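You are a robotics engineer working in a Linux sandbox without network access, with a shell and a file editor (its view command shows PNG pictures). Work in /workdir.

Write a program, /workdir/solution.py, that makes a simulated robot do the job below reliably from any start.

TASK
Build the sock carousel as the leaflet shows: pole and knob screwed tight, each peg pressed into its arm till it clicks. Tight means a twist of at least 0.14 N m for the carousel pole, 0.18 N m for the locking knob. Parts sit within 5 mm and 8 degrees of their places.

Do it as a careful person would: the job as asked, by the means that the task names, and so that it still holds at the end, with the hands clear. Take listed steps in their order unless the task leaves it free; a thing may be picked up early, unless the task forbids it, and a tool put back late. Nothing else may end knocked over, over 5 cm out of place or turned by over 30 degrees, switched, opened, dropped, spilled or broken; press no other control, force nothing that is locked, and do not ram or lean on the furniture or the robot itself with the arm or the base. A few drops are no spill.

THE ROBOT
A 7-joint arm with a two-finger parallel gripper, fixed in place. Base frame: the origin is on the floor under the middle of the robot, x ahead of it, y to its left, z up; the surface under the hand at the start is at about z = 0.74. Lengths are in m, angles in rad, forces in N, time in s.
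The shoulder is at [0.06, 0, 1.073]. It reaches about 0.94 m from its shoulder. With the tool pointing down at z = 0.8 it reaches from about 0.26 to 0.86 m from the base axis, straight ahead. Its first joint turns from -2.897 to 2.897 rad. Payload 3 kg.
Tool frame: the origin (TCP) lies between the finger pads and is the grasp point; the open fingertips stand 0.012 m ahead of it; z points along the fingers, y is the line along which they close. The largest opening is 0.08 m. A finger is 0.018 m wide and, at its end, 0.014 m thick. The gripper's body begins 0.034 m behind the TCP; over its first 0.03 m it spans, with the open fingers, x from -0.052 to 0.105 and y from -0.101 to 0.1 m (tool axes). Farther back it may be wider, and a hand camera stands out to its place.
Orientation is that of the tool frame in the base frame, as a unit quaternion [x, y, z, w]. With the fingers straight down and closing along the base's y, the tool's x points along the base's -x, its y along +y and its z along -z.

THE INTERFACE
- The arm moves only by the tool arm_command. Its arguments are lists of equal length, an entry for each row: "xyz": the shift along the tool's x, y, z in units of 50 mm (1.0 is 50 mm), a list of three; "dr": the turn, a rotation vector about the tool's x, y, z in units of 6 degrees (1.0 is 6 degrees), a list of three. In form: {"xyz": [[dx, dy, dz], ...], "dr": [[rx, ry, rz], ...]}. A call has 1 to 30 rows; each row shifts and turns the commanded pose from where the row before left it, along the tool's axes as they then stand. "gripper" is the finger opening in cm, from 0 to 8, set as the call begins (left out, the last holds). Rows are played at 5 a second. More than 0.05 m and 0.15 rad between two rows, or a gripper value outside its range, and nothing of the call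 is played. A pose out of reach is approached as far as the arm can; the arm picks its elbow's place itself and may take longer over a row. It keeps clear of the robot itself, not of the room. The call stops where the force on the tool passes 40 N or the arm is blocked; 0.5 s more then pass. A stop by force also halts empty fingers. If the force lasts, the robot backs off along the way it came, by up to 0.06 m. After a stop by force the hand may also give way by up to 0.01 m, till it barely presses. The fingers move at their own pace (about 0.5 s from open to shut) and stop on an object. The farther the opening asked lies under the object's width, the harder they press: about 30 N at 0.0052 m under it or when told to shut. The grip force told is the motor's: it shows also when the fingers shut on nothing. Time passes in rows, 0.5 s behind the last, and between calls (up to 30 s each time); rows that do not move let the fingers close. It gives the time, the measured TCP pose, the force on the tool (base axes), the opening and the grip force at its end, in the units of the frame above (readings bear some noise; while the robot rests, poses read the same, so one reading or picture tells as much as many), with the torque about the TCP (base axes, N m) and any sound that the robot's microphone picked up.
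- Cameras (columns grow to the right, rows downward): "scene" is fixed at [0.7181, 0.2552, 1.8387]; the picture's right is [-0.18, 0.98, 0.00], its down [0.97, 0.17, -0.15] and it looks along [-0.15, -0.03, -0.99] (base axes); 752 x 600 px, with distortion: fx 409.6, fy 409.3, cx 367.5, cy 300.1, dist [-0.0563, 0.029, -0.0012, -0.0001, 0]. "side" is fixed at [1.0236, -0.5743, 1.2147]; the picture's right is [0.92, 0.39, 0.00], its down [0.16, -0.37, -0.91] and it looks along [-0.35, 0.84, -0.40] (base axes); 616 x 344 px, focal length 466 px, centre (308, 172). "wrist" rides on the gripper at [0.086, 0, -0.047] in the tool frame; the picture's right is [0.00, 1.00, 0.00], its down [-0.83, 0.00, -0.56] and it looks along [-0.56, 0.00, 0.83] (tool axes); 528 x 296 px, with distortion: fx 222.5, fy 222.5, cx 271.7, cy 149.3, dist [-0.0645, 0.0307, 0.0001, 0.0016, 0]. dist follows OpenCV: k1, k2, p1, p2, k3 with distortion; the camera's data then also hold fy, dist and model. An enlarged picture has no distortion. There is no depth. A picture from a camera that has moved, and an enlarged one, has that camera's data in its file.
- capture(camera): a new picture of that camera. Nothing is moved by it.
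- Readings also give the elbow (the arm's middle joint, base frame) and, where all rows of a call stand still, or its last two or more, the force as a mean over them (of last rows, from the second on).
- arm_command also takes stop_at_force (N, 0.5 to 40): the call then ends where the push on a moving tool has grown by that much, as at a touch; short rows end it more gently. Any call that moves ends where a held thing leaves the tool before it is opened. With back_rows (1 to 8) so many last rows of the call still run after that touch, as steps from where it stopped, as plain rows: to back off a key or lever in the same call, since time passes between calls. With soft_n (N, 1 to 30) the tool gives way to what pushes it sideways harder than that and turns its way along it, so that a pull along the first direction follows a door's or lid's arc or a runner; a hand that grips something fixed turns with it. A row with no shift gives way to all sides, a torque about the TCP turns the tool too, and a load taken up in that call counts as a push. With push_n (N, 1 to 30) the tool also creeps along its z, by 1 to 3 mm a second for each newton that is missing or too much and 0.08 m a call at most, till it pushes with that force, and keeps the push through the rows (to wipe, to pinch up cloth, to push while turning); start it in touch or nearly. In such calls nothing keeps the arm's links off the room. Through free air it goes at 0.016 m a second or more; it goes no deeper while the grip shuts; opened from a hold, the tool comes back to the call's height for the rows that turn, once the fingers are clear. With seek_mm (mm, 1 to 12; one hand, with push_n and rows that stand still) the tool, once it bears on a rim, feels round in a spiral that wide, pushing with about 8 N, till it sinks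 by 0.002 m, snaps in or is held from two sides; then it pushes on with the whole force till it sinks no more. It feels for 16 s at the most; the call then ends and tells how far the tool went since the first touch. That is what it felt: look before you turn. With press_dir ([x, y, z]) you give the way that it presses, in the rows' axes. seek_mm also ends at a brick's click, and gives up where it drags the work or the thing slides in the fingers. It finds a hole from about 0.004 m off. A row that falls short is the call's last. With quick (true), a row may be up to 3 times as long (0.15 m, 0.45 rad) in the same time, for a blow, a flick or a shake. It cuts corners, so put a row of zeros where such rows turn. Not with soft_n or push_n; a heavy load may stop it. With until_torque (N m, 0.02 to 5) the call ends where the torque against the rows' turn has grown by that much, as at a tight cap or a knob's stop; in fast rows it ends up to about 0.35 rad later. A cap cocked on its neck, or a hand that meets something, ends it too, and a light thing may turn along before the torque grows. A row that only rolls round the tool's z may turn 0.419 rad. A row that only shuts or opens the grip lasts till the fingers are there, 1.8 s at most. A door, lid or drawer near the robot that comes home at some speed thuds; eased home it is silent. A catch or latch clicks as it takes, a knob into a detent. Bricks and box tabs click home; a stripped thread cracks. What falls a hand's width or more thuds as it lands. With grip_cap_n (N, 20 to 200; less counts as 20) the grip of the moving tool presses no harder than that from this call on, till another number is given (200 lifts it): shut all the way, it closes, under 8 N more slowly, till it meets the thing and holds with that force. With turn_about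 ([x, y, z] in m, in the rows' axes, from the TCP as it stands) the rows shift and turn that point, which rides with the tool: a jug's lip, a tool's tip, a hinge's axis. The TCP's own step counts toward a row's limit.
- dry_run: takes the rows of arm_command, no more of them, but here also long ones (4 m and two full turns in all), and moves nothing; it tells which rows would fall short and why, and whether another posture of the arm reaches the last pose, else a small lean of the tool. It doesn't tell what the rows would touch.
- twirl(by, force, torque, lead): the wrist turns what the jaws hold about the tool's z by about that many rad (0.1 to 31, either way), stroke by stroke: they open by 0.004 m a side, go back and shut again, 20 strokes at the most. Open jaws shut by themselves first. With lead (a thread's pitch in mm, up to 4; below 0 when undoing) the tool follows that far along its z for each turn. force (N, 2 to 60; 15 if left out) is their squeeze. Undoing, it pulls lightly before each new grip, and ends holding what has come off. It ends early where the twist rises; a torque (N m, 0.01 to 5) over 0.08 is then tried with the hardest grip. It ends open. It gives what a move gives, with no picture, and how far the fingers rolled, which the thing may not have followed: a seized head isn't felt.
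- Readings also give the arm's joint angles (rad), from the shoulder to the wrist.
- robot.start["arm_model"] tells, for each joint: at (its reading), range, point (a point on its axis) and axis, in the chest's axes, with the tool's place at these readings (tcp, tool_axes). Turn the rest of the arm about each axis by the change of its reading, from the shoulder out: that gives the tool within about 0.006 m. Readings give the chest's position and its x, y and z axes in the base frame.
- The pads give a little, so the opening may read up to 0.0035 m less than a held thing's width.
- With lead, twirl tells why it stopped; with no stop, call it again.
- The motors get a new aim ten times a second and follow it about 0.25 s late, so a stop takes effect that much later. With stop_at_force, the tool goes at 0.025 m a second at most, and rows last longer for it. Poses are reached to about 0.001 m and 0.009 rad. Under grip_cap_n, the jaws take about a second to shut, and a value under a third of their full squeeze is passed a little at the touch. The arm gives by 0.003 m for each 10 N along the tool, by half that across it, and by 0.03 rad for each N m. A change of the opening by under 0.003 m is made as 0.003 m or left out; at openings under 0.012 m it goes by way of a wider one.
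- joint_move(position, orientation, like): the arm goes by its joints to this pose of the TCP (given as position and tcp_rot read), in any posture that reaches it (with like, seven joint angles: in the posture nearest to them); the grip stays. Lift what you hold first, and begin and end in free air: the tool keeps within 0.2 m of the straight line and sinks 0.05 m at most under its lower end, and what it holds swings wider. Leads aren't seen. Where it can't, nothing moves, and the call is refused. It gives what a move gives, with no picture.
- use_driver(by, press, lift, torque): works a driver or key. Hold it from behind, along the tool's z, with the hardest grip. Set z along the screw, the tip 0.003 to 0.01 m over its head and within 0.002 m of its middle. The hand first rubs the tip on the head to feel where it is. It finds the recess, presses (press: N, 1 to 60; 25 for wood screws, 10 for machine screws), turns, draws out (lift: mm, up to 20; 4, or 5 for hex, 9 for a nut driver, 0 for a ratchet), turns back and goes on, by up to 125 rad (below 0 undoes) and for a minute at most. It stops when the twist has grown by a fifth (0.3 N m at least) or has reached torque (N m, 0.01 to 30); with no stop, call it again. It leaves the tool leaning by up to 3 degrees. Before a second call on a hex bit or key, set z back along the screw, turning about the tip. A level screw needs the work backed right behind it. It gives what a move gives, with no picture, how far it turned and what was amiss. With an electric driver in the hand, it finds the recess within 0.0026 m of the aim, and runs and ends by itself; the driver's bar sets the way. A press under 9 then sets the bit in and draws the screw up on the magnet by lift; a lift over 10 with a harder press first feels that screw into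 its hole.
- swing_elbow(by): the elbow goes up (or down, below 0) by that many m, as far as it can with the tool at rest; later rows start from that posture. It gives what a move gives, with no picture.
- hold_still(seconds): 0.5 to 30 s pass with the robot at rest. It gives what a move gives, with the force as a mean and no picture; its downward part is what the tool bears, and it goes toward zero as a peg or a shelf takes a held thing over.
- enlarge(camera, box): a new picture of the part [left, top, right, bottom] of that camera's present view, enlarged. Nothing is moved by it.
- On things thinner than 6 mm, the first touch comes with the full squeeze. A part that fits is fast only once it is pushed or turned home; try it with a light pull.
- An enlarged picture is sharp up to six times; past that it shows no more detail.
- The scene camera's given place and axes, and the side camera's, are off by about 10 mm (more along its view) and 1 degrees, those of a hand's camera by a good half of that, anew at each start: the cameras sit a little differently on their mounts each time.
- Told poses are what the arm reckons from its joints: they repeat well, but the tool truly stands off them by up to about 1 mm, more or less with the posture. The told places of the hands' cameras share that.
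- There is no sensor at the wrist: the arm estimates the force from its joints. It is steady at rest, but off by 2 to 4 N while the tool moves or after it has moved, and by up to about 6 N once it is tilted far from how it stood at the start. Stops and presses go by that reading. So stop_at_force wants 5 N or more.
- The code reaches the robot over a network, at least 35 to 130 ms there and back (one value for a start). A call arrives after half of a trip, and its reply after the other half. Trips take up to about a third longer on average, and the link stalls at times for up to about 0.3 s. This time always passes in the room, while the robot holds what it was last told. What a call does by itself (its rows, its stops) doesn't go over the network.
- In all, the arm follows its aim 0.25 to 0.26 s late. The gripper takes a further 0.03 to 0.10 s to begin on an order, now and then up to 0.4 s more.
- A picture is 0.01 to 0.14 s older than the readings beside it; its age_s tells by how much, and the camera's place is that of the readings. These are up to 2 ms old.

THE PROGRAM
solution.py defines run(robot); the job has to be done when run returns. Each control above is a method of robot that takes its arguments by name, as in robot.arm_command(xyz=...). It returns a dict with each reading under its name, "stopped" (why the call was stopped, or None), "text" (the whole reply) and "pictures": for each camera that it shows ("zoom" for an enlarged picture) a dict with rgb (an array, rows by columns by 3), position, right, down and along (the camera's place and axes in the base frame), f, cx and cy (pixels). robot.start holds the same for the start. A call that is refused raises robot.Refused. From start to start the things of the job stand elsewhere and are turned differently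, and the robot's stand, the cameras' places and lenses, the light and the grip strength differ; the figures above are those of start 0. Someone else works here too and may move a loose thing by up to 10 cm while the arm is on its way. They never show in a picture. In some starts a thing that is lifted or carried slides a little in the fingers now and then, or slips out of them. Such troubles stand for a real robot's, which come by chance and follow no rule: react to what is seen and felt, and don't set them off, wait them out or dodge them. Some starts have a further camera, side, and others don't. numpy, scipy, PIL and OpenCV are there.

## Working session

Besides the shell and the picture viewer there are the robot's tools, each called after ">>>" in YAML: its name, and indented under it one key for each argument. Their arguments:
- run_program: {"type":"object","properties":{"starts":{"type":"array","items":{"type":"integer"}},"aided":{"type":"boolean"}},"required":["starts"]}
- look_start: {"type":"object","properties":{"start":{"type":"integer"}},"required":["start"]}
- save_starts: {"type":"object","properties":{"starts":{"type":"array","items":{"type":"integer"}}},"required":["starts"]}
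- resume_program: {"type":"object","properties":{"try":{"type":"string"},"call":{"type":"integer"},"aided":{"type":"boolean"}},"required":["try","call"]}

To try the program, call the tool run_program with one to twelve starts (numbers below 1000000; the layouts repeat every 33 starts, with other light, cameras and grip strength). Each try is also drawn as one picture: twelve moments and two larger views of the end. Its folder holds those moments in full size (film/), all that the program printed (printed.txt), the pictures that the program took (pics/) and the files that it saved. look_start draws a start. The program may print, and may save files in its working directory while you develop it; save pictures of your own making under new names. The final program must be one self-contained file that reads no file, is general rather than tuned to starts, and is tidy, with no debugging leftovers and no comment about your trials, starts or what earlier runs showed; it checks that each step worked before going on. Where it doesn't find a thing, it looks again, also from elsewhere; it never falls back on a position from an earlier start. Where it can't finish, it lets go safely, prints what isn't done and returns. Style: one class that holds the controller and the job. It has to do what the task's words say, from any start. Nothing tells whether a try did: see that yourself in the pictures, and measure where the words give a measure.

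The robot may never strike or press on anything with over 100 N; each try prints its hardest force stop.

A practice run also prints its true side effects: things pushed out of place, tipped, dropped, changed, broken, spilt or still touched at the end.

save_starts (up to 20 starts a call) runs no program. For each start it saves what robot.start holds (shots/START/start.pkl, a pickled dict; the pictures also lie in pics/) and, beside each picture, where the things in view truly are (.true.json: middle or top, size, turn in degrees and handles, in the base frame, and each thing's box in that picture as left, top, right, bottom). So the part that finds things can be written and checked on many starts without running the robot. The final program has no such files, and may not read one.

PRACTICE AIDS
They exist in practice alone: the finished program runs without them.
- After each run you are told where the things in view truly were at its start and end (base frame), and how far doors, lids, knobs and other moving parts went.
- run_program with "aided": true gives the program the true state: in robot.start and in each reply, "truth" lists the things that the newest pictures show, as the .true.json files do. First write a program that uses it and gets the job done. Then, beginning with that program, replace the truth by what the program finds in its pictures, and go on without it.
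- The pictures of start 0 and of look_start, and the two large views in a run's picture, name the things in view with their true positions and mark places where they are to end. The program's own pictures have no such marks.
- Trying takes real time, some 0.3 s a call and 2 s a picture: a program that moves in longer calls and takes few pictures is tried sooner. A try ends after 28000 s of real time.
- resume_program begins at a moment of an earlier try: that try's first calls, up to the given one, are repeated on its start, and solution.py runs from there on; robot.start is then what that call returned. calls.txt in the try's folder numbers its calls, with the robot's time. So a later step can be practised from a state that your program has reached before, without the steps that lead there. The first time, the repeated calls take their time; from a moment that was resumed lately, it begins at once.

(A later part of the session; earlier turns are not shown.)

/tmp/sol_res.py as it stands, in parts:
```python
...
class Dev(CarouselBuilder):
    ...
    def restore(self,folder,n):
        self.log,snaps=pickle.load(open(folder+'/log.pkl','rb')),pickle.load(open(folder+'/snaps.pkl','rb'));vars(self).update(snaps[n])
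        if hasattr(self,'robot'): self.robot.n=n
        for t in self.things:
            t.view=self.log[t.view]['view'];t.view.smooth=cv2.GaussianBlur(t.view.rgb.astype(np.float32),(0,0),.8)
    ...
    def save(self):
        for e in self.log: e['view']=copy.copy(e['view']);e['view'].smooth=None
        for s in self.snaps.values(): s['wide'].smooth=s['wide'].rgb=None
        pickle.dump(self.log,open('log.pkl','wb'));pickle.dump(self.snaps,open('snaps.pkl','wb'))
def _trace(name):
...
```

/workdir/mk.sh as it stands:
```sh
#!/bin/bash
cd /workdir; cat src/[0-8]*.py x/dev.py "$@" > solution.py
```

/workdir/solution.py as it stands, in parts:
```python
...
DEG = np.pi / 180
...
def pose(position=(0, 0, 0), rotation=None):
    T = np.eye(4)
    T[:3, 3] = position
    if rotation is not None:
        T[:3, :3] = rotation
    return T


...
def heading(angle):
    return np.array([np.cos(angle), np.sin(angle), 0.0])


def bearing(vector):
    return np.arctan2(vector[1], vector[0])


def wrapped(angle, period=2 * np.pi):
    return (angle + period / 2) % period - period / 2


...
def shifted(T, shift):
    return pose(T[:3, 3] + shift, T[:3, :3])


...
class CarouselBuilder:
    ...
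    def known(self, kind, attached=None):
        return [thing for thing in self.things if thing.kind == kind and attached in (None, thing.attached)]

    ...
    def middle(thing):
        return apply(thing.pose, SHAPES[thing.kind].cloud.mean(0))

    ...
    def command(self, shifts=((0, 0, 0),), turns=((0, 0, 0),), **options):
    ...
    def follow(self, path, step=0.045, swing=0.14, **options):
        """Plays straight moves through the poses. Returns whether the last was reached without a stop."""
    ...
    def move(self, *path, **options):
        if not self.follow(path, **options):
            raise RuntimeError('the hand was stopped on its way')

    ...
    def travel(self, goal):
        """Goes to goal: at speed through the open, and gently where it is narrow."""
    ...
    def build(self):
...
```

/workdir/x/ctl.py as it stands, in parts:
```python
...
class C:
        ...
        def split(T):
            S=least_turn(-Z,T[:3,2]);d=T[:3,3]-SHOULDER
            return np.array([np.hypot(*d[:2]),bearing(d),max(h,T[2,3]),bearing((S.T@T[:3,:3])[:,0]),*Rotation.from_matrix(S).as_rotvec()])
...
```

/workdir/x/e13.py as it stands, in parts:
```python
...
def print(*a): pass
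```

```bash
cd /workdir && cat src/60_plan.py
```

```text
    # ------------------------------------------------------------ planning

    def clearance(self, path, opening, obstacles, joints=()):
        """The hand's least gap along straight moves through the poses, and the arm's at those with joints given."""
        def stations():
            yield path[0], None
            yield from zip(path, joints)
            for start, end in zip(path, path[1:]):
                way = start[:3, 3] - end[:3, 3]
                for part in np.linspace(0, 1, int(np.linalg.norm(way) / (8 * MM)) + 1, endpoint=False):
                    yield shifted(end, part * way), None

        gap = np.inf
        for tool, posture in stations():
            gap = min(gap, self.room(tool, opening, obstacles, posture))
            if gap < LEAST_GAP:
                break
        return gap

    def easiest(self, paths, opening, obstacles, extra=0.0, most_lean=0.35):
        """The cost and the index of the path (a list of tool poses) with the least strain and slant that is clear."""
        paths, best = np.array(paths), (np.inf, None)
        costs = awkwardness(paths[:, 0], most_lean) + extra + self.whim(len(paths))
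        costs[self.above_ground(paths[:, 0], hand_corners(opening)) < LEAST_GAP] = np.inf
        usable = np.flatnonzero(np.isfinite(costs))
        if not len(usable):
            return best
        joints, strains = best_postures(paths[usable], 64)
        joints, costs = joints.reshape(len(usable), -1, 7), costs[usable] + strains.reshape(len(usable), -1).max(1)
        costs[np.abs(np.diff(joints[..., 6], axis=1)).max(1, initial=0) > 1.5] = np.inf
        for k in np.argsort(costs):
            if costs[k] >= best[0]:
                break
            gap = self.clearance(paths[usable[k]], opening, obstacles, joints[k])
            if gap >= LEAST_GAP and costs[k] + tightness(gap) < best[0]:
                best = costs[k] + tightness(gap), usable[k]
        return best

    @staticmethod
    def seat(socket):
        """The pose in which a part is let go in the socket."""
        if socket.base is None:
            return socket.seat
        T = socket.base.pose @ socket.seat
        return pose(T[:3, 3], about_z(bearing(T[:3, 0])))

    def placing(self, in_hand, width, socket, obstacles):
        """The best way to bring a part that is held like that into the socket, or None."""
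        if not socket.base and socket.righting:
            return self.righting(in_hand, width, socket, obstacles)
        drops = np.repeat([0] if socket.base else [0, 3 * MM, 7 * MM], socket.spins)
        seats = [shifted(self.seat(socket), drop * Z) @ pose(rotation=about_z(2 * np.pi * k / socket.spins)) for k, drop in enumerate(drops)]
        tools = np.array(seats) @ inverse(in_hand)
        paths = [[T, backed(T), T, shifted(T, (socket.depth + HOVER) * Z)] for T in tools]
        cost, k = self.easiest(paths, min(width + RELEASE, 0.08), obstacles, 200 * drops)
        if k is None:
            return None
        if socket.base:
            nose = apply(inverse(self.mount) @ in_hand, JOINS[socket.kind].nose - [0 * Z, 10 * MM * Z])
            cost += 1.5 * np.any(np.abs(pixels(self.wide, nose) - self.wide.size / 2) > self.wide.size / 2 - 10)
            cost += 0.5 * self.end_on(socket.kind, in_hand)
        return Record(cost=cost + socket.cost, socket=socket, tool=tools[k], seat=seats[k])

    def righting(self, in_hand, width, place, obstacles):
        """Like placing, for an overturned part: it is let go low and as nearly upright as can be, to topple the rest of the way."""
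        shape, is_arm, opening = SHAPES[place.kind], place.kind == 'arm', min(width + RELEASE, 0.08)
        angles = itertools.product(range(0, 360, 30), range(-60, 61, 10), (-60, 60) if is_arm else (0,))
        tools = np.array([pose(rotation=facing_down(*np.array(triple) * DEG)) for triple in angles])
        turned, middle = tools @ in_hand, np.append(shape.cloud.mean(0), 1)
        tools[:, :, 3] += place.seat @ middle - turned @ middle
        heights = self.above_ground(tools, apply(in_hand, shape.corners))
        drops = np.maximum(1.5 * MM, 12 * MM + heights - self.above_ground(tools, hand_corners(opening)))
        tools[:, 2, 3] += drops - heights
        extra = 3 * np.arccos(0.999 * turned[:, 2, 2]) + 70 * drops + 4 * is_arm * (1 - turned[:, :3, 0] @ place.seat[:3, 0])
        cost, k = self.easiest([[T, backed(T), T, shifted(T, (place.depth + HOVER) * Z)] for T in tools], opening, obstacles, extra, 1)
        return None if k is None else Record(cost=cost / 2 + place.cost, socket=place, tool=tools[k], seat=tools[k] @ in_hand)

    def grasps(self, thing, neighbours, rough=False):
        """The grasps of a thing that are not plainly blocked, cheapest first, with what it takes to check them further."""
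        grasps = make_grasps(thing.kind, thing.pose, rough)
        tools, costs = grasps.tools, grasps.costs + awkwardness(grasps.tools) + 0.4 * len(thing.misses)
        costs += np.minimum(0.4, 5 * np.linalg.norm(tools[:, :2, 3] - self.aim[:2, 3], axis=1))
        costs += 0.06 * (3 - np.einsum('nij,ij->n', tools[:, :3, :3], self.aim[:3, :3]))
        for miss in thing.misses:
            costs += (np.einsum('nij,ij->n', tools[:, :3, :3], miss[:3, :3]) > 2.9) & (np.abs(tools - miss)[:, :3, 3].max(1) < 8 * MM)
        for width in np.unique(grasps.widths):
            some = np.flatnonzero((grasps.widths == width) & np.isfinite(costs))
            costs[some[self.above_ground(tools[some], hand_corners(width + 5 * MM)) < LEAST_GAP]] = np.inf
        grasps.beside = self.obstacles(neighbours, thing.pose[:3, 3])
        others, top = grasps.beside.data, apply(thing.pose, SHAPES[thing.kind].corners)[:, 2].max()
        grasps.around = self.obstacles([thing, *neighbours], thing.pose[:3, 3])
        grasps.overhead = cKDTree(np.vstack([others[others[:, 2] > top + 4 * MM], np.zeros(3)]))
        order, near = np.argsort(costs)[:np.isfinite(costs).sum()], grasps.around.query_ball_point(self.middle(thing), 0.14)
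        for point in grasps.around.data[np.random.default_rng(0).permutation(near)[:200]]:
            local = np.einsum('ni,nij->nj', point - tools[order, :3, 3], tools[order, :3, :3])
            order = order[~inside_hand(local, grasps.widths[order] + 5 * MM)]
        grasps.thing, grasps.costs, grasps.order, grasps.strains, grasps.ways = thing, costs, order, {}, {}
        return grasps

    def grasp_strain(self, grasps, k):
        """The arm's strain in a grasp; infinite if the hand has no room there, open or shut."""
        if k not in grasps.strains:
            tool, opening, grasps.strains[k] = grasps.tools[k], grasps.widths[k] + 5 * MM, np.inf
            if opening < 0.08 and self.room(tool, opening, grasps.around) >= LEAST_GAP:
                gap = self.room(tool, opening - 6 * MM, grasps.beside)
                (joints,), (cost,) = best_postures(tool, 64)
                if np.isfinite(cost) and min(gap, self.room(tool, opening, grasps.around, joints)) >= LEAST_GAP:
                    grasps.strains[k] = cost + tightness(gap)
        return grasps.strains[k]

    def way_out(self, grasps, k):
        """The best clear path from a grasp up into the open, which also serves to get there; or None."""
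        if k in grasps.ways:
            return grasps.ways[k]
        thing, tool, best = grasps.thing, grasps.tools[k], None
        ahead, exits = unit(np.cross(tool[:3, 1], Z)), [(0, [0.06 * Z])]
        if thing.kind == 'peg' and not lying(thing):
            exits += [(0.6 + abs(side), [0.052 * Z, side * ahead]) for side in (0.03, -0.03, 0.06, -0.06)]
        else:
            exits += [(0.3, [-0.04 * tool[:3, 2], 0.04 * Z])] * int(-0.99 < tool[2, 2] < -0.5)
            exits += [(0.6 + abs(side), [rise * Z, side * ahead, 0.06 * Z])
                      for side in (0.025, -0.025, 0.05, -0.05, 0.08, -0.08) for rise in (0.003, 0.011)]
        load = apply(grasps.gripped[k], SHAPES[thing.kind].cloud[::4])
        for cost, steps in exits:
            if best and cost >= best.cost:
                break
            offsets = np.cumsum([np.zeros(3), *steps, 0.08 * Z], axis=0)
            swept = np.vstack([np.linspace(a, b, 12) for a, b in zip(offsets, offsets[1:])])
            path = [shifted(tool, offset) for offset in offsets]
            if grasps.overhead.query(load + swept[:, None], distance_upper_bound=4 * MM)[0].min() < 4 * MM:
                continue
            for spare, penalty in ((5, 0.7), (9, 0.25), (14, 0)):
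                opening = min(grasps.widths[k] + spare * MM, 0.08)
                gap = self.clearance(path, opening, grasps.around)
                if min(gap, self.above_ground(tool[None], hand_corners(opening))[0]) < LEAST_GAP:
                    break
                if (not best or cost + penalty + tightness(gap) < best.cost) and np.isfinite(best_postures(path[:-1], 64)[1]).all():
                    best = Record(cost=cost + penalty + tightness(gap), path=path[:-1], opening=opening)
        grasps.ways[k] = best
        return best

    def best_plan(self, choices, sockets, placings, bound=12):
        """The cheapest of the things' grasps that leads to one of the sockets; placings keeps what was worked out."""
        best, least = None, min((socket.cost for socket in sockets), default=np.inf)
        for grasps in choices:
            obstacles, enough = self.obstacles(self.others(grasps.thing)), len(placings) + 300
            for k in grasps.order:
                if grasps.costs[k] + least >= bound or best and overturned(grasps.thing) and len(placings) > enough:
                    break
                if grasps.costs[k] + self.grasp_strain(grasps, k) + least >= bound:
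                    continue
                in_hand, cost = inverse(grasps.tools[k]) @ grasps.gripped[k], grasps.costs[k] + grasps.strains[k]
                for socket in sockets:
                    held = np.append(20 * in_hand[:3, 2 if socket.spins > 5 else 0:3], 250 * in_hand[:3, 3])
                    key = id(socket), tuple(np.rint(held).astype(int))
                    if cost + socket.cost >= bound:
                        continue
                    if key not in placings:
                        placings[key] = self.placing(in_hand, grasps.widths[k], socket, obstacles)
                    if not placings[key] or cost + placings[key].cost >= bound:
                        continue
                    way = self.way_out(grasps, k)
                    if way and cost + placings[key].cost + way.cost < bound:
                        bound = cost + placings[key].cost + way.cost
                        best = Record(cost=bound, thing=grasps.thing, width=grasps.widths[k], rough=grasps.rough,
                                      in_hand=in_hand, opening=way.opening, path=way.path, socket=socket)
        return best

    def open_sockets(self, kind):
        """The sockets that wait for such a part, the farthest first."""
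        waiting = [socket for socket in self.sockets if socket.kind == kind]
        return sorted(waiting, key=lambda socket: -np.linalg.norm(apply(self.seat(socket), 0.05 * X)[:2]))

    def from_foot(self, points):
        return np.linalg.norm((points - self.known('foot')[0].pose[:3, 3])[..., :2], axis=-1)

    def shut_in(self, points, margin=0.0):
        """Which points the carousel's arms make hard to get at: those under them, and those so far that the forearm lies low."""
        return (self.from_foot(points) < 0.19 + margin) | (np.linalg.norm(points[..., :2], axis=-1) > 0.9 - margin)

    def wanted(self, kind):
        """The loose parts to choose from. Pegs are wanted before their turn only where they would stay shut in."""
        return [thing for thing in self.known(kind, False)
                if self.open_sockets(kind) or self.shut_in(self.middle(thing)) and (lying(thing) or self.tray_home is None)]

    def work_area(self):
        """The outline round the trays and the foot, within which there is surely table."""
        fixed = [thing for thing in self.things if thing.kind in ('foot', 'peg tray', 'arm tray')]
        return ConvexHull(np.vstack([apply(thing.pose, SHAPES[thing.kind].corners)[:, :2] for thing in fixed]))

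    def resting_places(self, thing, placings):
        """Free places to put a part down on, turned so that a new grasp takes it to the carousel."""
        outline = self.work_area()
        spots = np.stack(np.meshgrid(*np.linspace(outline.min_bound, outline.max_bound, 60).T, [TABLE]), -1).reshape(-1, 3)
        spots[:, 2] = self.ground(spots)
        spots = spots[(spots[:, 2] <= TRAY_FLOOR) & ~(self.shut_in(spots, 0.04) & (thing.kind == 'peg'))]
        neighbours, cloud, places = self.others(thing), SHAPES[thing.kind].cloud, []
        points = self.obstacles(neighbours).data
        taken, tall = cKDTree(points[::2, :2]), cKDTree(points[points[:, 2] > TABLE + 0.03, :2])
        worth = 0.4 * np.minimum(tall.query(spots[:, :2])[0], 0.15) - 0.02 * np.linalg.norm(spots - thing.pose[:3, 3], axis=1)
        worth -= 0.15 * np.abs(np.linalg.norm(spots[:, :2], axis=1) - 0.66)
        stances = [pose(rotation=about_z(yaw)) @ STANCES[thing.kind][0].rest for yaw in np.arange(0, 360, 30) * DEG]
        for turned in stances + [np.eye(4)] * int(thing.kind == 'pole' and not lying(thing)):
            covers = spots[:, None, :2] + apply(turned, cloud[::len(cloud) // 40])[:, :2]
            space = np.minimum(taken.query(covers, distance_upper_bound=0.05)[0].min(1), 0.05)
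            inside = (covers @ outline.equations[:, :2].T + outline.equations[:, 2]).max((1, 2)) < 0
            merit = np.where(inside & (space > 8 * MM), worth + space, -np.inf)
            part = Record(kind=thing.kind, pose=shifted(turned, spots[merit.argmax()]), misses=[])
            if merit.max() < -1:
                continue
            if self.open_sockets(thing.kind):
                plan = self.best_plan([self.grasps(part, neighbours)], self.open_sockets(thing.kind), placings, 6)
            else:  # a peg that has to wait is best laid with its head towards the robot
                plan = Record(cost=0.4 * angle_between(part.pose[:2, 2], -part.pose[:2, 3]))
            if plan:
                places.append(Record(kind=thing.kind, base=None, seat=shifted(part.pose, 1.5 * MM * Z), depth=0.01, cost=plan.cost,
                                     spins=24 if thing.kind == 'peg' and not lying(thing) else 1, righting=overturned(thing)))
        return sorted(places, key=lambda place: place.cost)[:3 if overturned(thing) else None]

    def possible(self, choices):
        """Those of the things' sets of grasps in which at least one grasp can be made."""
        return [grasps for grasps in choices if any(self.grasp_strain(grasps, k) < np.inf and self.way_out(grasps, k) for k in grasps.order)]

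    def plan(self, kind):
        """Chooses a part and a grasp that leads straight to a socket, or else to a place for a new grasp; or None."""
        loose, placings, direct = self.wanted(kind), {}, None
        choices = [self.grasps(thing, self.others(thing)) for thing in loose if not overturned(thing)]
        for socket in self.open_sockets(kind):
            direct = self.best_plan(choices, [socket], placings, direct.cost if direct else 12) or direct
            if direct and (direct.cost < 3.2 or kind == 'peg' and not lying(direct.thing)):
                return direct
        lying_pegs = list(filter(lying, self.known('peg', False)))
        choices += [self.grasps(thing, self.others(thing), rough=True) for thing in loose if lying(thing) and kind != 'pole']
        # Where there is no other way, the fingers may push lying pegs aside.
        choices = self.possible(choices) or self.possible([self.grasps(thing, self.others(thing, *lying_pegs)) for thing in loose])
        if not choices:
            return None
        places = [place for place in self.resting_places(choices[0].thing, placings) if not direct or place.cost < direct.cost - 1.5]
        return self.best_plan(choices, places, placings) or direct

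    def foot_places(self, peg):
        """Poses to which the foot has a free way: its own place if it has left that, then those that lay the peg most open."""
        foot, outline, beside = self.known('foot')[0], self.work_area().equations, self.obstacles(self.others(*self.carousel()))
        low = cKDTree(beside.data[(beside.data[:, 2] < TABLE + 0.04) & (self.from_foot(beside.data) > 0.075), :2])
        home, goals, merits = foot.pose if self.foot_home is None else self.foot_home, [], []
        arms = np.vstack([apply(inverse(foot.pose) @ arm.pose, SHAPES['arm'].cloud[::20]) for arm in self.known('arm', True)])
        for length, angle in [(0, 0), *itertools.product((0.04, 0.08, 0.11), np.arange(0, 360, 15) * DEG)]:
            centre = home[:3, 3] + length * heading(angle)
            turned = [pose(centre, about_z(spin * DEG) @ foot.pose[:3, :3]) for spin in range(-36, 36, 9)]
            spaces = [np.linalg.norm((apply(T, arms) - self.middle(peg))[:, :2], axis=1).min() for T in turned]
            gaps = low.query(np.linspace(foot.pose[:2, 3], centre[:2], 20))[0]
            free = gaps.min() > min(gaps[0] - MM, 0.085) and beside.query(centre + 0.15 * Z)[0] > 0.09
            if free and (outline @ (*centre[:2], 1)).max() < -0.04 and 0.4 < np.linalg.norm(centre[:2]) < 0.8:
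                if beside.query(np.vstack([apply(T, arms) for T in turned]))[0].min() > 0.02:
                    goals.append(turned[np.argmax(spaces)])
                    merits.append(max(spaces) + (length == 0 and self.foot_home is not None))
        return [goals[k] for k in np.argsort(0.03 * self.whim(len(goals)) - merits)]

    def plan_shove(self, kind):
        """A plan to push a part that no grasp reaches towards open ground, with the shut fingertips."""
        loose = [thing for thing in self.wanted(kind) if kind not in ('peg', 'pole') or lying(thing)]
        if not loose or not self.open_sockets(kind):
            return None
        thing = loose[self.failures % len(loose)]
        cloud, obstacles = apply(thing.pose, SHAPES[kind].cloud[::2]), self.obstacles(self.others(thing), thing.pose[:3, 3])
        points = obstacles.data[obstacles.data[:, 2] < TABLE + 0.1]
        low, tall = cKDTree(points[:, :2]), cKDTree(points[np.abs(points[:, 2] - TABLE) > 0.02, :2])
        strokes, best = [], None
        for (site, _, cost), angle in itertools.product(SITES[kind], np.arange(0, 360, 15) * DEG):
            site = apply(thing.pose, np.array(site) * MM)
            carried = np.linalg.norm(cloud - site, axis=1) < 0.025
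            for length in (0.01, 0.017, 0.026, 0.04):
                moved = cloud + length * heading(angle)
                cost += 15 * np.isfinite(obstacles.query(moved, distance_upper_bound=3 * MM)[0]).mean()
                moved = moved[carried, :2]
                space = np.minimum(low.query(moved)[0], 0.02) + np.interp(tall.query(moved)[0], (0, 0.04, 0.11), (0, 0.04, 0.06))
                strokes.append((cost + 200 * np.mean(2 * np.maximum(np.linalg.norm(moved, axis=1) - 0.9, 0) - space), site, angle, length))
        costs = np.array([stroke[0] for stroke in strokes]) + self.whim(len(strokes))
        for k in np.argsort(costs):
            if best and costs[k] + 1 >= best.cost:
                break
            paths = self.stroke_paths(cloud, *strokes[k][1:])
            extra, choice = self.easiest(paths, 0, obstacles) if paths else (np.inf, None)
            if costs[k] + extra < (best.cost if best else np.inf):
                best = Record(cost=costs[k] + extra, thing=thing, path=paths[choice], opening=0, socket=None)
        return best

    def stroke_paths(self, cloud, site, angle, length):
        """Paths, last pose first, on which the shut fingertips meet a part near the site and push it on by length."""
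        paths, way, steps = [], heading(angle), np.arange(-0.09, 0.01, 3 * MM)
        lane = cloud[np.abs((cloud - site) @ heading(angle + np.pi / 2)) < 0.025][::2]
        for skew, pitch, rise in itertools.product((0, 30, -30, 60, -60, 90, -90, 180), (0, 20, -20, 35, 45, 52), (-5, 0)):
            axes = facing_down(angle + skew * DEG, pitch * DEG)
            corners = hand_corners(0)[np.abs(hand_corners(0)[:, 2]) < 0.013] @ axes.T
            tool = pose(site - 8 * MM * axes[:, 2] * (1, 1, 0) + (rise * MM - corners[:, 2].min()) * Z, axes)
            local = apply(inverse(tool), lane - steps[:, None, None] * way)
            touches = inside_hand(local.reshape(-1, 3), 0).reshape(len(steps), -1).any(1)
            if touches.any() and not touches[0]:
                start, end = (shifted(tool, (steps[touches.argmax()] + extra) * way) for extra in (-9 * MM, length))
                paths.append([end, start, backed(start, 0.06)])
        return paths
```

```bash
cd /workdir && cat src/55_see.py
```

```text
    # ------------------------------------------------------------ seeing

    def look(self, target, half_width):
        """An enlarged picture from the wrist camera that shows about half_width to each side of target."""
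        seen, size = apply(inverse(self.tool @ self.mount @ self.camera_error), target), self.wide.size
        half = np.clip(self.wide.f * half_width / max(seen[2], 0.01) * size / size[1], size / 12, size / 2)
        centre = np.clip(pixels(self.wide, seen), half, size - half)
        reply = self.robot.enlarge(camera='wrist', box=[int(edge) for edge in (*(centre - half), *(centre + half))])
        view = make_view(reply['pictures']['zoom'])
        view.fingers = self.fingers()
        return view

    def fingers(self):
        opening = self.reply['opening'] / MM
        return make_shape('black', finger_solids(opening, 1) + finger_solids(opening, -1), spacing=50)

    def camera(self, view):
        return view.told @ self.camera_error

    def bodies(self, view, things):
        """The fingers and the things as shapes posed in the camera's axes."""
        into = inverse(self.camera(view))
        return [(view.fingers, inverse(self.mount @ self.camera_error))] + [(SHAPES[t.kind], into @ t.pose) for t in things]

    def view_from(self, target, distance, direction=-Z, like=None):
        """Takes the camera to where it sees target, past what is held, from about that distance and direction."""
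        sight, tools, costs = self.mount[:3, :3] @ unit((0.4 if self.held else 0, -0.08, 1)), [], []
        like, weight = (self.aim, 0.08) if like is None else (like, 1.5)
        for azimuth, pitch, part in itertools.product(np.arange(0, 360, 20) * DEG, np.arange(-10, 65, 10) * DEG, (1, 0.85, 1.2)):
            axes = facing_down(azimuth, pitch)
            tools.append(pose(target - axes @ (part * distance * sight + self.mount[:3, 3]), axes))
            costs.append(3 * angle_between(axes @ sight, direction) ** 2 + 0.3 * (part != 1)
                         + weight * np.linalg.norm(turn_between(like, tools[-1])) ** 2)
        joints, strains = best_postures(tools, 48)
        costs, obstacles = 2 * strains + costs + self.whim(len(costs)), self.obstacles()
        costs[self.above_ground(np.array(tools), np.vstack([self.load(), hand_corners(0.08)])) < 0.04] = np.inf
        for k in np.argsort(costs)[:np.isfinite(costs).sum()]:
            if self.leeway(tools[k], obstacles, joints[k]) > 0.02:
                return self.travel(tools[k])
        raise RuntimeError('there is no place to look from')

    def in_sight(self, base, tool):
        """Whether the camera would see the base well from that tool pose, past the fingers and their load. Of an arm, only the ring counts."""
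        view = Record(**{**vars(self.wide), 'told': tool @ self.mount, 'fingers': self.fingers()})
        bodies = self.bodies(view, [Record(kind=self.held.kind, pose=tool @ self.held.in_hand), *self.others(base, self.held), base])
        points = expected_edges(*bodies[-1], view, bodies[:-1])[0]
        if base.kind != 'arm':
            return len(points) > 25
        steep = unit(view.told[:3, 3] - apply(base.pose, RING_RADIUS * X))[2] > 0.6
        return steep and (points[:, 0] > RING_RADIUS - 12 * MM).sum() > 20

    def fit(self, things, views, shift, tilt, spin, reach, frame=None):
        """The motion that lays things on their edges: about shift mm, and tilt and spin degrees in frame's axes.

        A peg's roll about its own axis shows in its outline but matters to nothing else, so it is left out.
        """
        frame = pose(self.middle(things[0])) if frame is None else frame
        pairs = list(itertools.product(things, views))
        chains = [(inverse(self.camera(view)), inverse(frame) @ thing.pose) for thing, view in pairs]
        shapes = OUTLINES if overturned(things[0]) or things[0] is self.held and self.held.kind == 'arm' else SHAPES
        sightings = [(shapes[thing.kind], view, self.bodies(view, self.others(thing))) for thing, view in pairs]
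        sigma = [*np.broadcast_to(shift, 3) * MM, *np.broadcast_to(tilt, 2) * DEG, spin * DEG]

        def rolled(roll, play):
            def place(x):
                moved, own = nudged(frame, x), pose(rotation=about_z(roll * DEG + x[6]))
                return [into @ moved @ rest @ own for into, rest in chains]
            return align(sightings, place, sigma + [play * DEG], reach * MM)

        rolls = [(roll, 20) for roll in (5, 50, 90, 130)] if things[0].kind == 'peg' else [(0, 0.01)]
        result = max(itertools.starmap(rolled, rolls), key=lambda option: option.match)
        result.motion = nudged(frame, result.values) @ inverse(frame)
        return result

    def fit_resting(self, thing, views, slack):
        """Refits a thing that stands or lies somewhere and is known to about slack mm."""
        if thing.kind in FIXTURES:
            result = self.fit([thing], views, (slack, slack, 0.1), 0.01, 0.01 if thing.kind == 'foot' else 0.4 * slack, 2 * slack)
        elif lying(thing):
            result = self.fit([thing], views, (slack, slack, 3), 3 if thing.kind == 'pole' else 7, 2 * slack, 1.5 * slack)
        else:
            result = self.fit_standing(thing, views, slack)
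        thing.pose = result.motion @ thing.pose
        if lying(thing) and thing.kind != 'arm':
            axis = thing.pose[:3, 2]
            thing.pose = pose(thing.pose[:3, 3], about_z(bearing(axis)) @ turn(angle_between(axis, Z) * Y))
        return result

    def fit_standing(self, thing, views, slack):
        """Fits a part as standing flat on the ground, unless it fits much better as propped on something."""
        before, spin = thing.pose, {'hub': 25, 'arm': slack, 'peg': 30}.get(thing.kind, 0.01)
        level = before[2, 3] if thing.kind == 'peg' else min(self.ground(self.middle(thing)[None])[0], TABLE + 0.02)
        thing.pose = flat = pose((*before[:2, 3], level), about_z(bearing(before[:3, 0])))
        result = self.fit([thing], views, (slack, slack, 0.5), 1, spin, 1.5 * slack)
        if result.match < 0.85 and result.count > 25 and thing.kind in ('hub', 'arm', 'knob'):
            thing.pose = before
            propped = self.fit([thing], views, (slack, slack, 6), 8, spin, 2 * slack)
            if propped.match > max(0.65, result.match + 0.13):
                return propped
            thing.pose = flat
        return result

    def support(self, view, thing, sign, depth):
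        """Which share of a thing is in sight, and how much of that has its colour."""
        stance = STANCES[thing.kind][0]
        points = apply(inverse(self.camera(view)) @ thing.pose @ inverse(stance.rest), stance.inner)
        found, seen = probe(view, sign, depth, points)
        return seen.mean(), 1.0 if thing.kind == 'pole' else found[seen, 0].sum() / max(seen.sum(), 1)

    def observe(self, view, kinds=SEARCH_ORDER):
        """Refits the loose things of these kinds that the view shows, forgets those that are gone and adds new ones."""
        for tray in self.known('peg tray') if self.carousel() else ():
            self.track(tray, view)
        signs = {kind: evidence(view, kind, self.camera(view)) for kind in kinds}
        sought = [thing for thing in self.things if thing.kind in kinds and not thing.attached and thing is not self.held]
        depth = depth_map(view, self.bodies(view, self.others(*sought)))
        doubtful = []
        for thing in sought:
            trust = self.confirm(view, thing, signs[thing.kind], depth)
            if trust > 0.75:
                depth = self.covered(view, depth, thing)
            else:
                self.things = self.others(thing)
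                doubtful.append((trust, thing))
        for kind in kinds:
            while len(self.known(kind)) < PART_COUNTS.get(kind, 1):
                thing = self.discover(view, kind, signs[kind], depth)
                if not thing:
                    break
                thing.misses = next((old.misses for _, old in doubtful if old.kind == kind), [])
                self.things.append(thing)
                depth = self.covered(view, depth, thing)
        for trust, thing in doubtful:
            rivals = self.known(thing.kind)
            if len(rivals) < PART_COUNTS.get(thing.kind, 1) and all(np.linalg.norm(self.middle(t) - self.middle(thing)) > 0.012 for t in rivals):
                if trust > 0.5:
                    self.things.append(thing)
                else:
                    self.forget(thing)

    def track(self, tray, view, slack=1.5):
        """Keeps up with a tray that may have been shifted. Returns whether the view shows enough of it."""
        before = tray.pose
        for slack, least_count in ((slack, 50), (8, 150)):
            result = self.fit_resting(tray, [view], slack)
            if result.match > 0.55 and result.count > least_count:
                return True
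            tray.pose = before
        return False

    def confirm(self, view, thing, sign, depth):
        """Refits a thing to a new view. Returns the trust in it, 0 to 1."""
        if self.support(view, thing, sign, depth)[0] < 0.4:
            return 1.0
        before = thing.pose
        result = self.fit_resting(thing, [view], 4)
        if result.count < 15:
            thing.pose = before
            return 1.0
        match = self.refine_lying(thing, view, result.match) if lying(thing) else result.match
        thing.view = view
        return min(match, 0.3 + 2 * self.support(view, thing, sign, depth)[1])

    def refine_lying(self, thing, view, match):
        """Betters a lying thing's fit: from other tilts while it is poor, then with its last view if that agrees. Returns the match."""
        best = first = thing.pose
        pivot = pose(SHAPES[thing.kind].cloud.mean(0))
        for tilt in (0, -9 * DEG, 9 * DEG):
            if 0.55 < match < 0.9:
                thing.pose = first @ pivot @ pose(rotation=turn(tilt * Y)) @ inverse(pivot)
                other = self.fit_resting(thing, [view], 4).match
                match, best = (other, thing.pose) if other > match else (match, best)
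        thing.pose = best
        if np.any(self.fit_resting(thing, [thing.view, view], 2).matches < (0.65, match - 0.1)):
            thing.pose = best
        return match

    def covered(self, view, depth, thing):
        """The depth map with the thing's own pixels set so that they count for nothing else."""
        own = depth_map(view, self.bodies(view, [thing])[1:])
        return np.where(own < np.minimum(depth + 0.02, 9), 0, depth)

    def discover(self, view, kind, sign, depth):
        """The thing of that kind that best explains what is left unexplained in the view, if any does."""
        camera, best = self.camera(view), None
        stances = STANCES[kind] if kind in self.fallen else STANCES[kind][:1]
        guesses = [guess for stance in stances for guess in spot(view, camera, sign, depth, stance, self.ground)]
        if kind == 'pole':
            guesses += spot_standing_pole(view, camera, depth, self.ground)
        for tray, x in itertools.product(self.known('peg tray'), RACK_HOLES) if kind == 'peg' else ():
            peg = Record(kind=kind, pose=tray.pose @ pose(np.array([x, RACK_LINE, 7]) * MM))
            share, coloured = self.support(view, peg, sign, depth)
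            guesses.append((coloured * (share > 0.15), peg.pose))
        guesses = sorted((guess for guess in guesses if self.plausible(Record(kind=kind, pose=guess[1]))), key=lambda guess: -guess[0])
        if guesses and kind == 'peg tray':
            guesses.insert(1, (guesses[0][0], guesses[0][1] @ pose(rotation=about_z(np.pi))))
        least_score, least_match, least_merit, least_share = PROOF[kind]
        for score, T in guesses[:5 * len(stances)]:
            if score < max(least_score, guesses[0][0] - 0.25):
                break
            thing = Record(kind=kind, pose=T, attached=False, view=view, misses=[])
            result = self.fit_resting(thing, [view], 8 if kind in FIXTURES else 3)
            share, coloured = self.support(view, thing, sign, depth)
            thing.match, thing.merit = result.match, score + result.match
            sound = result.match > least_match and thing.merit > least_merit and share > least_share and coloured > 0.45
            if sound and result.count > 8 and (best is None or thing.merit > best.merit):
                best = thing
        if best and lying(best):
            self.refine_lying(best, view, best.match)
        return best

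    def plausible(self, thing):
        """Whether a thing is near the others, and a part within reach. Much looks like an arm, but an arm does not roll far."""
        middle = self.middle(thing)
        apart = min((np.linalg.norm((middle - other.pose[:3, 3])[:2]) for other in self.things if other.kind in FIXTURES[:3]), default=0)
        if thing.kind == 'arm':
            by_leaflet = [apply(inverse(leaflet.pose), middle) for leaflet in self.known('leaflet')]
            return apart < 0.3 and not any(abs(x) < 0.22 and abs(y) < 0.1 for x, y, _ in by_leaflet)
        return apart < 0.8 and (thing.kind in FIXTURES or np.linalg.norm(middle[:2]) < 1.05)

    def survey(self):
        """Finds the trays, the foot and the leaflet, calibrates the camera and looks over the parts."""
        self.things, angle = [], bearing(self.tool[:3, 3])
        self.move(shifted(self.aim, max(0, TABLE + 0.44 - self.aim[2, 3]) * Z))
        for offset, distance in ((0, 0.72), (0, 0.75), (25, 0.56), (-15, 0.85), (-25, 0.56), (15, 0.85), (55, 0.68), (-55, 0.68)):
            for thing in self.things + self.known('leaflet') + self.known('foot'):
                angle = bearing(thing.pose[:3, 3])
            way = heading(np.clip(angle + offset * DEG, -85 * DEG, 85 * DEG))
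            self.view_from(distance * way + TABLE * Z, 0.6, unit((distance - 0.4) * way - 0.53 * Z))
            self.observe(self.look(distance * way + TABLE * Z, 1), [kind for kind in FIXTURES if not self.known(kind)])
            if len(self.things) == len(FIXTURES):
                break
        if not all(self.known(kind) for kind in ('foot', 'peg tray', 'arm tray')):
            raise RuntimeError('the foot and the trays were not all found')
        foot = self.known('foot')[0]
        self.calibrate(foot)
        for thing in self.others(foot):
            self.fit_resting(thing, [thing.view], 6)
        for tray in self.known('arm tray') + self.known('peg tray'):
            self.look_over(tray)
        self.add_to_carousel(foot)

    def look_over(self, tray):
        """Measures a tray from above, and finds the parts in and round it."""
        self.view_from(tray.pose[:3, 3], 0.38)
        view = self.look(tray.pose[:3, 3], 0.22)

        def match(guess):
            tray.pose = guess
            return self.fit_resting(tray, [view], 4).match

        if not self.carousel():  # from afar, the tray's two ends look much alike
            tray.pose = max(tray.pose, tray.pose @ pose(rotation=about_z(np.pi)), key=match)
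        if not self.track(tray, view, 4) and self.failures < 3:
            raise RuntimeError(f'the {tray.kind} is not seen in its place')
        for leaflet in self.known('leaflet'):
            self.fit_resting(leaflet, [leaflet.view, view], 3)
        self.observe(view)

    def calibrate(self, foot):
        """Finds how the wrist camera truly sits, from views of the foot with the hand turned and raised differently."""
        centre, views, seen = foot.pose[:3, 3], [], []
        for azimuth, height, aside in ((130, 0.19, 0.05), (130, 0.08, 0), (230, 0.08, 0), (230, 0.19, -0.05), (330, 0.19, 0), (330, 0.08, 0)):
            axes = facing_down(bearing(centre) + azimuth * DEG)
            self.travel(pose(centre + height * Z + aside * axes[:, 1], axes))
            views.append(self.look(centre + 0.025 * Z, 0.48 * height))
            for slack in (15, 5):
                foot.pose = self.fit([foot], views[-1:], slack, 0.01, 0.01, 2 * slack).motion @ foot.pose
            seen.append(apply(inverse(self.camera(views[-1])), foot.pose[:3, 3]))

        def place(x):
            """x holds the camera's error, the foot's offset, and the arm's own error in each view."""
            return [inverse(nudged(view.told, x)) @ pose(centre + (x[6], x[7], 0) + off) for view, off in zip(views, x[8:].reshape(-1, 3))]

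        sigma = np.array([0.006] * 3 + [0.008] * 3 + [0.02] * 2 + [0.0005] * 18)
        values = least_squares(lambda x: np.append((np.array(place(x))[:, :3, 3] - seen) / MM, x / sigma), 0 * sigma, x_scale=sigma).x
        for reach in (3 * MM, 2 * MM):
            result = align([(SHAPES['foot'], view, self.bodies(view, [])) for view in views], place, sigma, reach, values)
            values = result.values
        if result.matches.min() < 0.6:
            raise RuntimeError('the views of the foot do not agree')
        self.camera_error = nudged(np.eye(4), values)
        foot.pose = pose(centre + (values[6], values[7], 0))

    def search(self, kind):
        """Looks from one place after another until a loose part of that kind is known."""
        pegs, arms, foot = (self.known(name)[0].pose for name in ('peg tray', 'arm tray', 'foot'))
        places = [(pegs[:3, 3], unit(pegs[:3, :3] @ way)) for way in ((0, 1, -1.2), (0.6, -0.6, -1), (-0.6, -0.6, -1))]
        places += [(T[:3, 3], -Z) for T in (arms, foot, pegs)]
        places += [(foot[:3, 3] + 0.3 * heading(angle), -Z) for angle in np.arange(6) * np.pi / 3]
        for _ in range(len(places) + 1):
            if self.known(kind, False):
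                return
            if self.last_seen is None:
                target, direction = places[self.searches % len(places)]
                self.searches += 1
            else:
                target, direction = np.append(self.last_seen[:2], TABLE), -Z
            self.grip(0.08)
            try:
                self.view_from(target, 0.36, direction)
                self.observe(self.look(target, 0.24))
            finally:
                self.last_seen = None
        if not self.known(kind, False):
            raise RuntimeError(f'no {kind} is to be seen')
```

```bash
cd /workdir && grep -n '^@' runs/053_start57/debug.txt | tail -12; grep ' cal' runs/053_start57/debug.txt; cat > /tmp/res.py <<'F'
class Fault(Dev):
    dropped=False
    def insert(self,p):
        if not self.dropped:
            self.dropped=True
            foot=self.known('foot')[0].pose[:3,3]
            arms=[bearing(a.pose[:3,0]) for a in self.known('arm',True)]
            b=min([a+36*DEG for a in arms],key=lambda a:abs(wrapped(a-bearing(foot)-40*DEG)))
            T=shifted(p.tool,0.08*Z)
            self.travel(T)
            goal=foot+0.085*heading(b)
            self.move(shifted(self.aim,(goal-self.middle(self.held))*(1,1,0)))
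            self.follow([shifted(self.aim,-0.06*Z)],step=0.01,stop_at_force=9)
            self.command(gripper=3)
            self.follow([shifted(self.aim,0.06*Z)])
            self.command(gripper=0)
        return super().insert(p)
for _n in 'shift_carousel carry_carousel return_carousel seek'.split(): _trace(_n)
def run(robot):
    robot.start.setdefault('pictures',{})['wrist']=dict(rgb=np.zeros((8,8,3),np.uint8),f=1,cx=1,cy=1,right=X,down=Y,along=Z,position=X)
    c=Fault(robot);c.restore('/workdir/runs/053_start57',426);c.foot_home=None
    try: c.build()
    finally:
        c.save();print('t %d cpu %.0f'%(c.reply['time_s'],time.process_time()),len(c.errors),'; '.join(list(dict.fromkeys(c.errors))[:5]))
F
./mk.sh /tmp/res.py; python3 -c "import ast;ast.parse(open('solution.py').read())"
```

```text
536:@ 241 advance knob 0
575:@ 259 advance knob 0
638:@ 291 advance peg 0
713:@ 310 advance peg 0
737:@ 322 advance peg 0
812:@ 343 advance peg 0
840:@ 353 advance peg 0
925:@ 379 advance peg 0
954:@ 390 advance peg 0
1045:@ 416 advance peg 0
1073:@ 426 advance peg 0
1159:@ 453 advance peg 0
> calibrate foot
  cal [  4.4  -1.5 -15.5] [-0.2   0.02  0.08] [0.337  0.5134 0.74  ]
> calibrate foot
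  cal [  4.2  -1.4 -15.5] [-0.19  0.08  0.03] [0.337  0.5133 0.74  ]
```

>>> resume_program:
  try: "053_start57"
  call: 426

```text
start 57: the program ran to its end; ended at 1083 s after 63 calls; force stops 0; side effects: none; picture: runs/058_start57/film.png
truly, at the start (base frame, m): weighted carousel foot middle [0.336, 0.514, 0.761], turned 141.0 degrees; slotted hub middle [0.595, 0.539, 0.764], turned -16.0 degrees; carousel arm middle [0.062, 0.436, 0.755], turned 10.0 degrees; carousel arm middle [0.052, 0.491, 0.755], turned 10.0 degrees; carousel arm middle [0.042, 0.546, 0.755], turned 10.0 degrees; carousel arm middle [0.031, 0.601, 0.755], turned 10.0 degrees; carousel arm middle [0.021, 0.656, 0.755], turned 10.0 degrees; carousel pole middle [0.698, 0.384, 0.83], turned -43.0 degrees; locking knob middle [0.61, 0.423, 0.76], turned 166.0 degrees; swivel peg middle [0.496, 0.369, 0.777], turned -16.0 degrees; swivel peg middle [0.544, 0.356, 0.777], turned -16.0 degrees; swivel peg middle [0.656, 0.49, 0.752], turned 117.0 degrees; swivel peg middle [0.737, 0.442, 0.757], turned 164.0 degrees; swivel peg middle [0.73, 0.323, 0.755], turned -13.0 degrees; green peg tray middle [0.621, 0.444, 0.767], turned -16.0 degrees
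truly, at the end (base frame, m): weighted carousel foot middle [0.337, 0.509, 0.761], turned 120.0 degrees; slotted hub middle [0.337, 0.509, 0.91], turned 87.0 degrees; carousel arm middle [0.381, 0.44, 0.904], turned -57.0 degrees; carousel arm middle [0.26, 0.539, 0.904], turned 159.0 degrees; carousel arm middle [0.285, 0.446, 0.904], turned -129.0 degrees; carousel arm middle [0.416, 0.53, 0.904], turned 15.0 degrees; carousel arm middle [0.342, 0.592, 0.904], turned 86.0 degrees; carousel pole middle [0.337, 0.509, 0.856], turned -140.0 degrees; locking knob middle [0.337, 0.509, 0.933], turned 64.0 degrees; swivel peg middle [0.469, 0.544, 0.885], turned 15.0 degrees; swivel peg middle [0.345, 0.646, 0.885], turned 68.0 degrees; swivel peg middle [0.209, 0.559, 0.885], turned 81.0 degrees; swivel peg middle [0.41, 0.394, 0.885], turned 5.0 degrees; swivel peg middle [0.251, 0.404, 0.885], turned -57.0 degrees
The carousel is built.
t 1082 cpu 42 1 attach@1030: the peg is not in the fingers
```

```bash
cd /workdir && grep -v '^   \.' runs/058_start57/debug.txt | grep -v '  fit' | head -70; grep -n -i 'push\|seek' runs/058_start57/debug.txt | head
```

```text
@ 426 advance peg 0
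> attach peg
> pick peg
> plan peg
  plan peg [736. 316. 756.] c2.3 slant 15 lean 0 w22 o36  stage 2 in_hand [51.7  0.   8.5]
< plan cpu 13.1
> travel
look 111
> observe
> plan peg
  plan peg [736. 316. 756.] c1.8 slant 15 lean 0 w22 o36  stage 2 in_hand [51.7  0.   8.5]
< plan cpu 12.6
< pick cpu 26.5
> put_down
> travel
> release
> pick peg
> plan peg
  plan peg [ 53. 628. 755.] c1.0 slant 38 lean 0 w22 o36   2 in_hand [36.4  0.  40.1]
> travel
look 112
> observe
> plan peg
  plan peg [ 52. 629. 756.] c1.0 slant 38 lean 0 w22 o36   2 in_hand [36.2 -0.  40.3]
< pick cpu 5.3
> travel
! attach RuntimeError('the peg is not in the fingers')
< attach cpu 32.5
@ 453 advance peg 1
> attach peg
> pick peg
> view_from 0.36
> travel
look 113
> observe
  found peg [257.5 613.6 749.5] tilt 84 merit 1.77
> plan peg
  plan peg [257. 614. 750.] c1.2 slant 45 lean 0 w22 o36   2 in_hand [32.7  0.  46.4]
> travel
look 114
> observe
> plan peg
  plan peg [257. 612. 752.] c1.1 slant 45 lean 0 w22 o36   2 in_hand [32.6  0.  43.5]
> insert
> view_from 0.17
> travel
look 115
> travel
look 116
look 117
look 118
> release
< insert cpu 3.5
> check_seated peg peg
look 119
< attach cpu 6.7
@ 478 advance peg 0
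> press_peg peg
> travel
> locate_carousel
> view_from 0.38
> travel
look 120
```

```bash
cd /workdir && head -3 runs/058_start57/calls.txt; grep -n '^ *45[2-4]' runs/058_start57/calls.txt; tail -2 runs/058_start57/calls.txt; cat > /tmp/res.py <<'F'
class Fault(Dev):
    inside=False
    def plan(self,kind):
        return super().plan(kind) if self.inside or self.foot_home is not None else None
    def shift_carousel(self,kind):
        self.inside=True
        try: return super().shift_carousel(kind)
        finally: self.inside=False
for _n in 'shift_carousel carry_carousel return_carousel seek'.split(): _trace(_n)
def run(robot):
    robot.start.setdefault('pictures',{})['wrist']=dict(rgb=np.zeros((8,8,3),np.uint8),f=1,cx=1,cy=1,right=X,down=Y,along=Z,position=X)
    c=Fault(robot);c.restore('/workdir/runs/058_start57',453)
    try: c.build()
    finally:
        c.save();print('t %d cpu %.0f'%(c.reply['time_s'],time.process_time()),len(c.errors),'; '.join(list(dict.fromkeys(c.errors))[:5]))
F
./mk.sh /tmp/res.py
```

```text
1 1.3 s arm_command
2 3.7 s arm_command
3 3.8 s enlarge
452:452 1029.6 s arm_command
453:453 1030.5 s arm_command
454:454 1031.7 s arm_command
488 1080.3 s enlarge
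489 1082.6 s arm_command
```

>>> resume_program:
  try: "058_start57"
  call: 453

```text
start 57: the program ran to its end; ended at 1134 s after 63 calls; force stops 0; side effects: none; picture: runs/059_start57/film.png
truly, at the start (base frame, m): weighted carousel foot middle [0.336, 0.514, 0.761], turned 141.0 degrees; slotted hub middle [0.595, 0.539, 0.764], turned -16.0 degrees; carousel arm middle [0.062, 0.436, 0.755], turned 10.0 degrees; carousel arm middle [0.052, 0.491, 0.755], turned 10.0 degrees; carousel arm middle [0.042, 0.546, 0.755], turned 10.0 degrees; carousel arm middle [0.031, 0.601, 0.755], turned 10.0 degrees; carousel arm middle [0.021, 0.656, 0.755], turned 10.0 degrees; carousel pole middle [0.698, 0.384, 0.83], turned -43.0 degrees; locking knob middle [0.61, 0.423, 0.76], turned 166.0 degrees; swivel peg middle [0.496, 0.369, 0.777], turned -16.0 degrees; swivel peg middle [0.544, 0.356, 0.777], turned -16.0 degrees; swivel peg middle [0.656, 0.49, 0.752], turned 117.0 degrees; swivel peg middle [0.737, 0.442, 0.757], turned 164.0 degrees; swivel peg middle [0.73, 0.323, 0.755], turned -13.0 degrees; green peg tray middle [0.621, 0.444, 0.767], turned -16.0 degrees
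truly, at the end (base frame, m): weighted carousel foot middle [0.336, 0.508, 0.761], turned 120.0 degrees; slotted hub middle [0.336, 0.508, 0.91], turned 87.0 degrees; carousel arm middle [0.381, 0.439, 0.904], turned -57.0 degrees; carousel arm middle [0.26, 0.538, 0.904], turned 159.0 degrees; carousel arm middle [0.285, 0.444, 0.904], turned -128.0 degrees; carousel arm middle [0.416, 0.529, 0.904], turned 15.0 degrees; carousel arm middle [0.341, 0.59, 0.904], turned 87.0 degrees; carousel pole middle [0.336, 0.508, 0.856], turned -140.0 degrees; locking knob middle [0.336, 0.508, 0.933], turned 65.0 degrees; swivel peg middle [0.468, 0.542, 0.885], turned 15.0 degrees; swivel peg middle [0.344, 0.644, 0.885], turned 68.0 degrees; swivel peg middle [0.209, 0.558, 0.885], turned 81.0 degrees; swivel peg middle [0.41, 0.393, 0.885], turned 5.0 degrees; swivel peg middle [0.251, 0.401, 0.885], turned -49.0 degrees
The carousel is built.
t 1134 cpu 18 0
```

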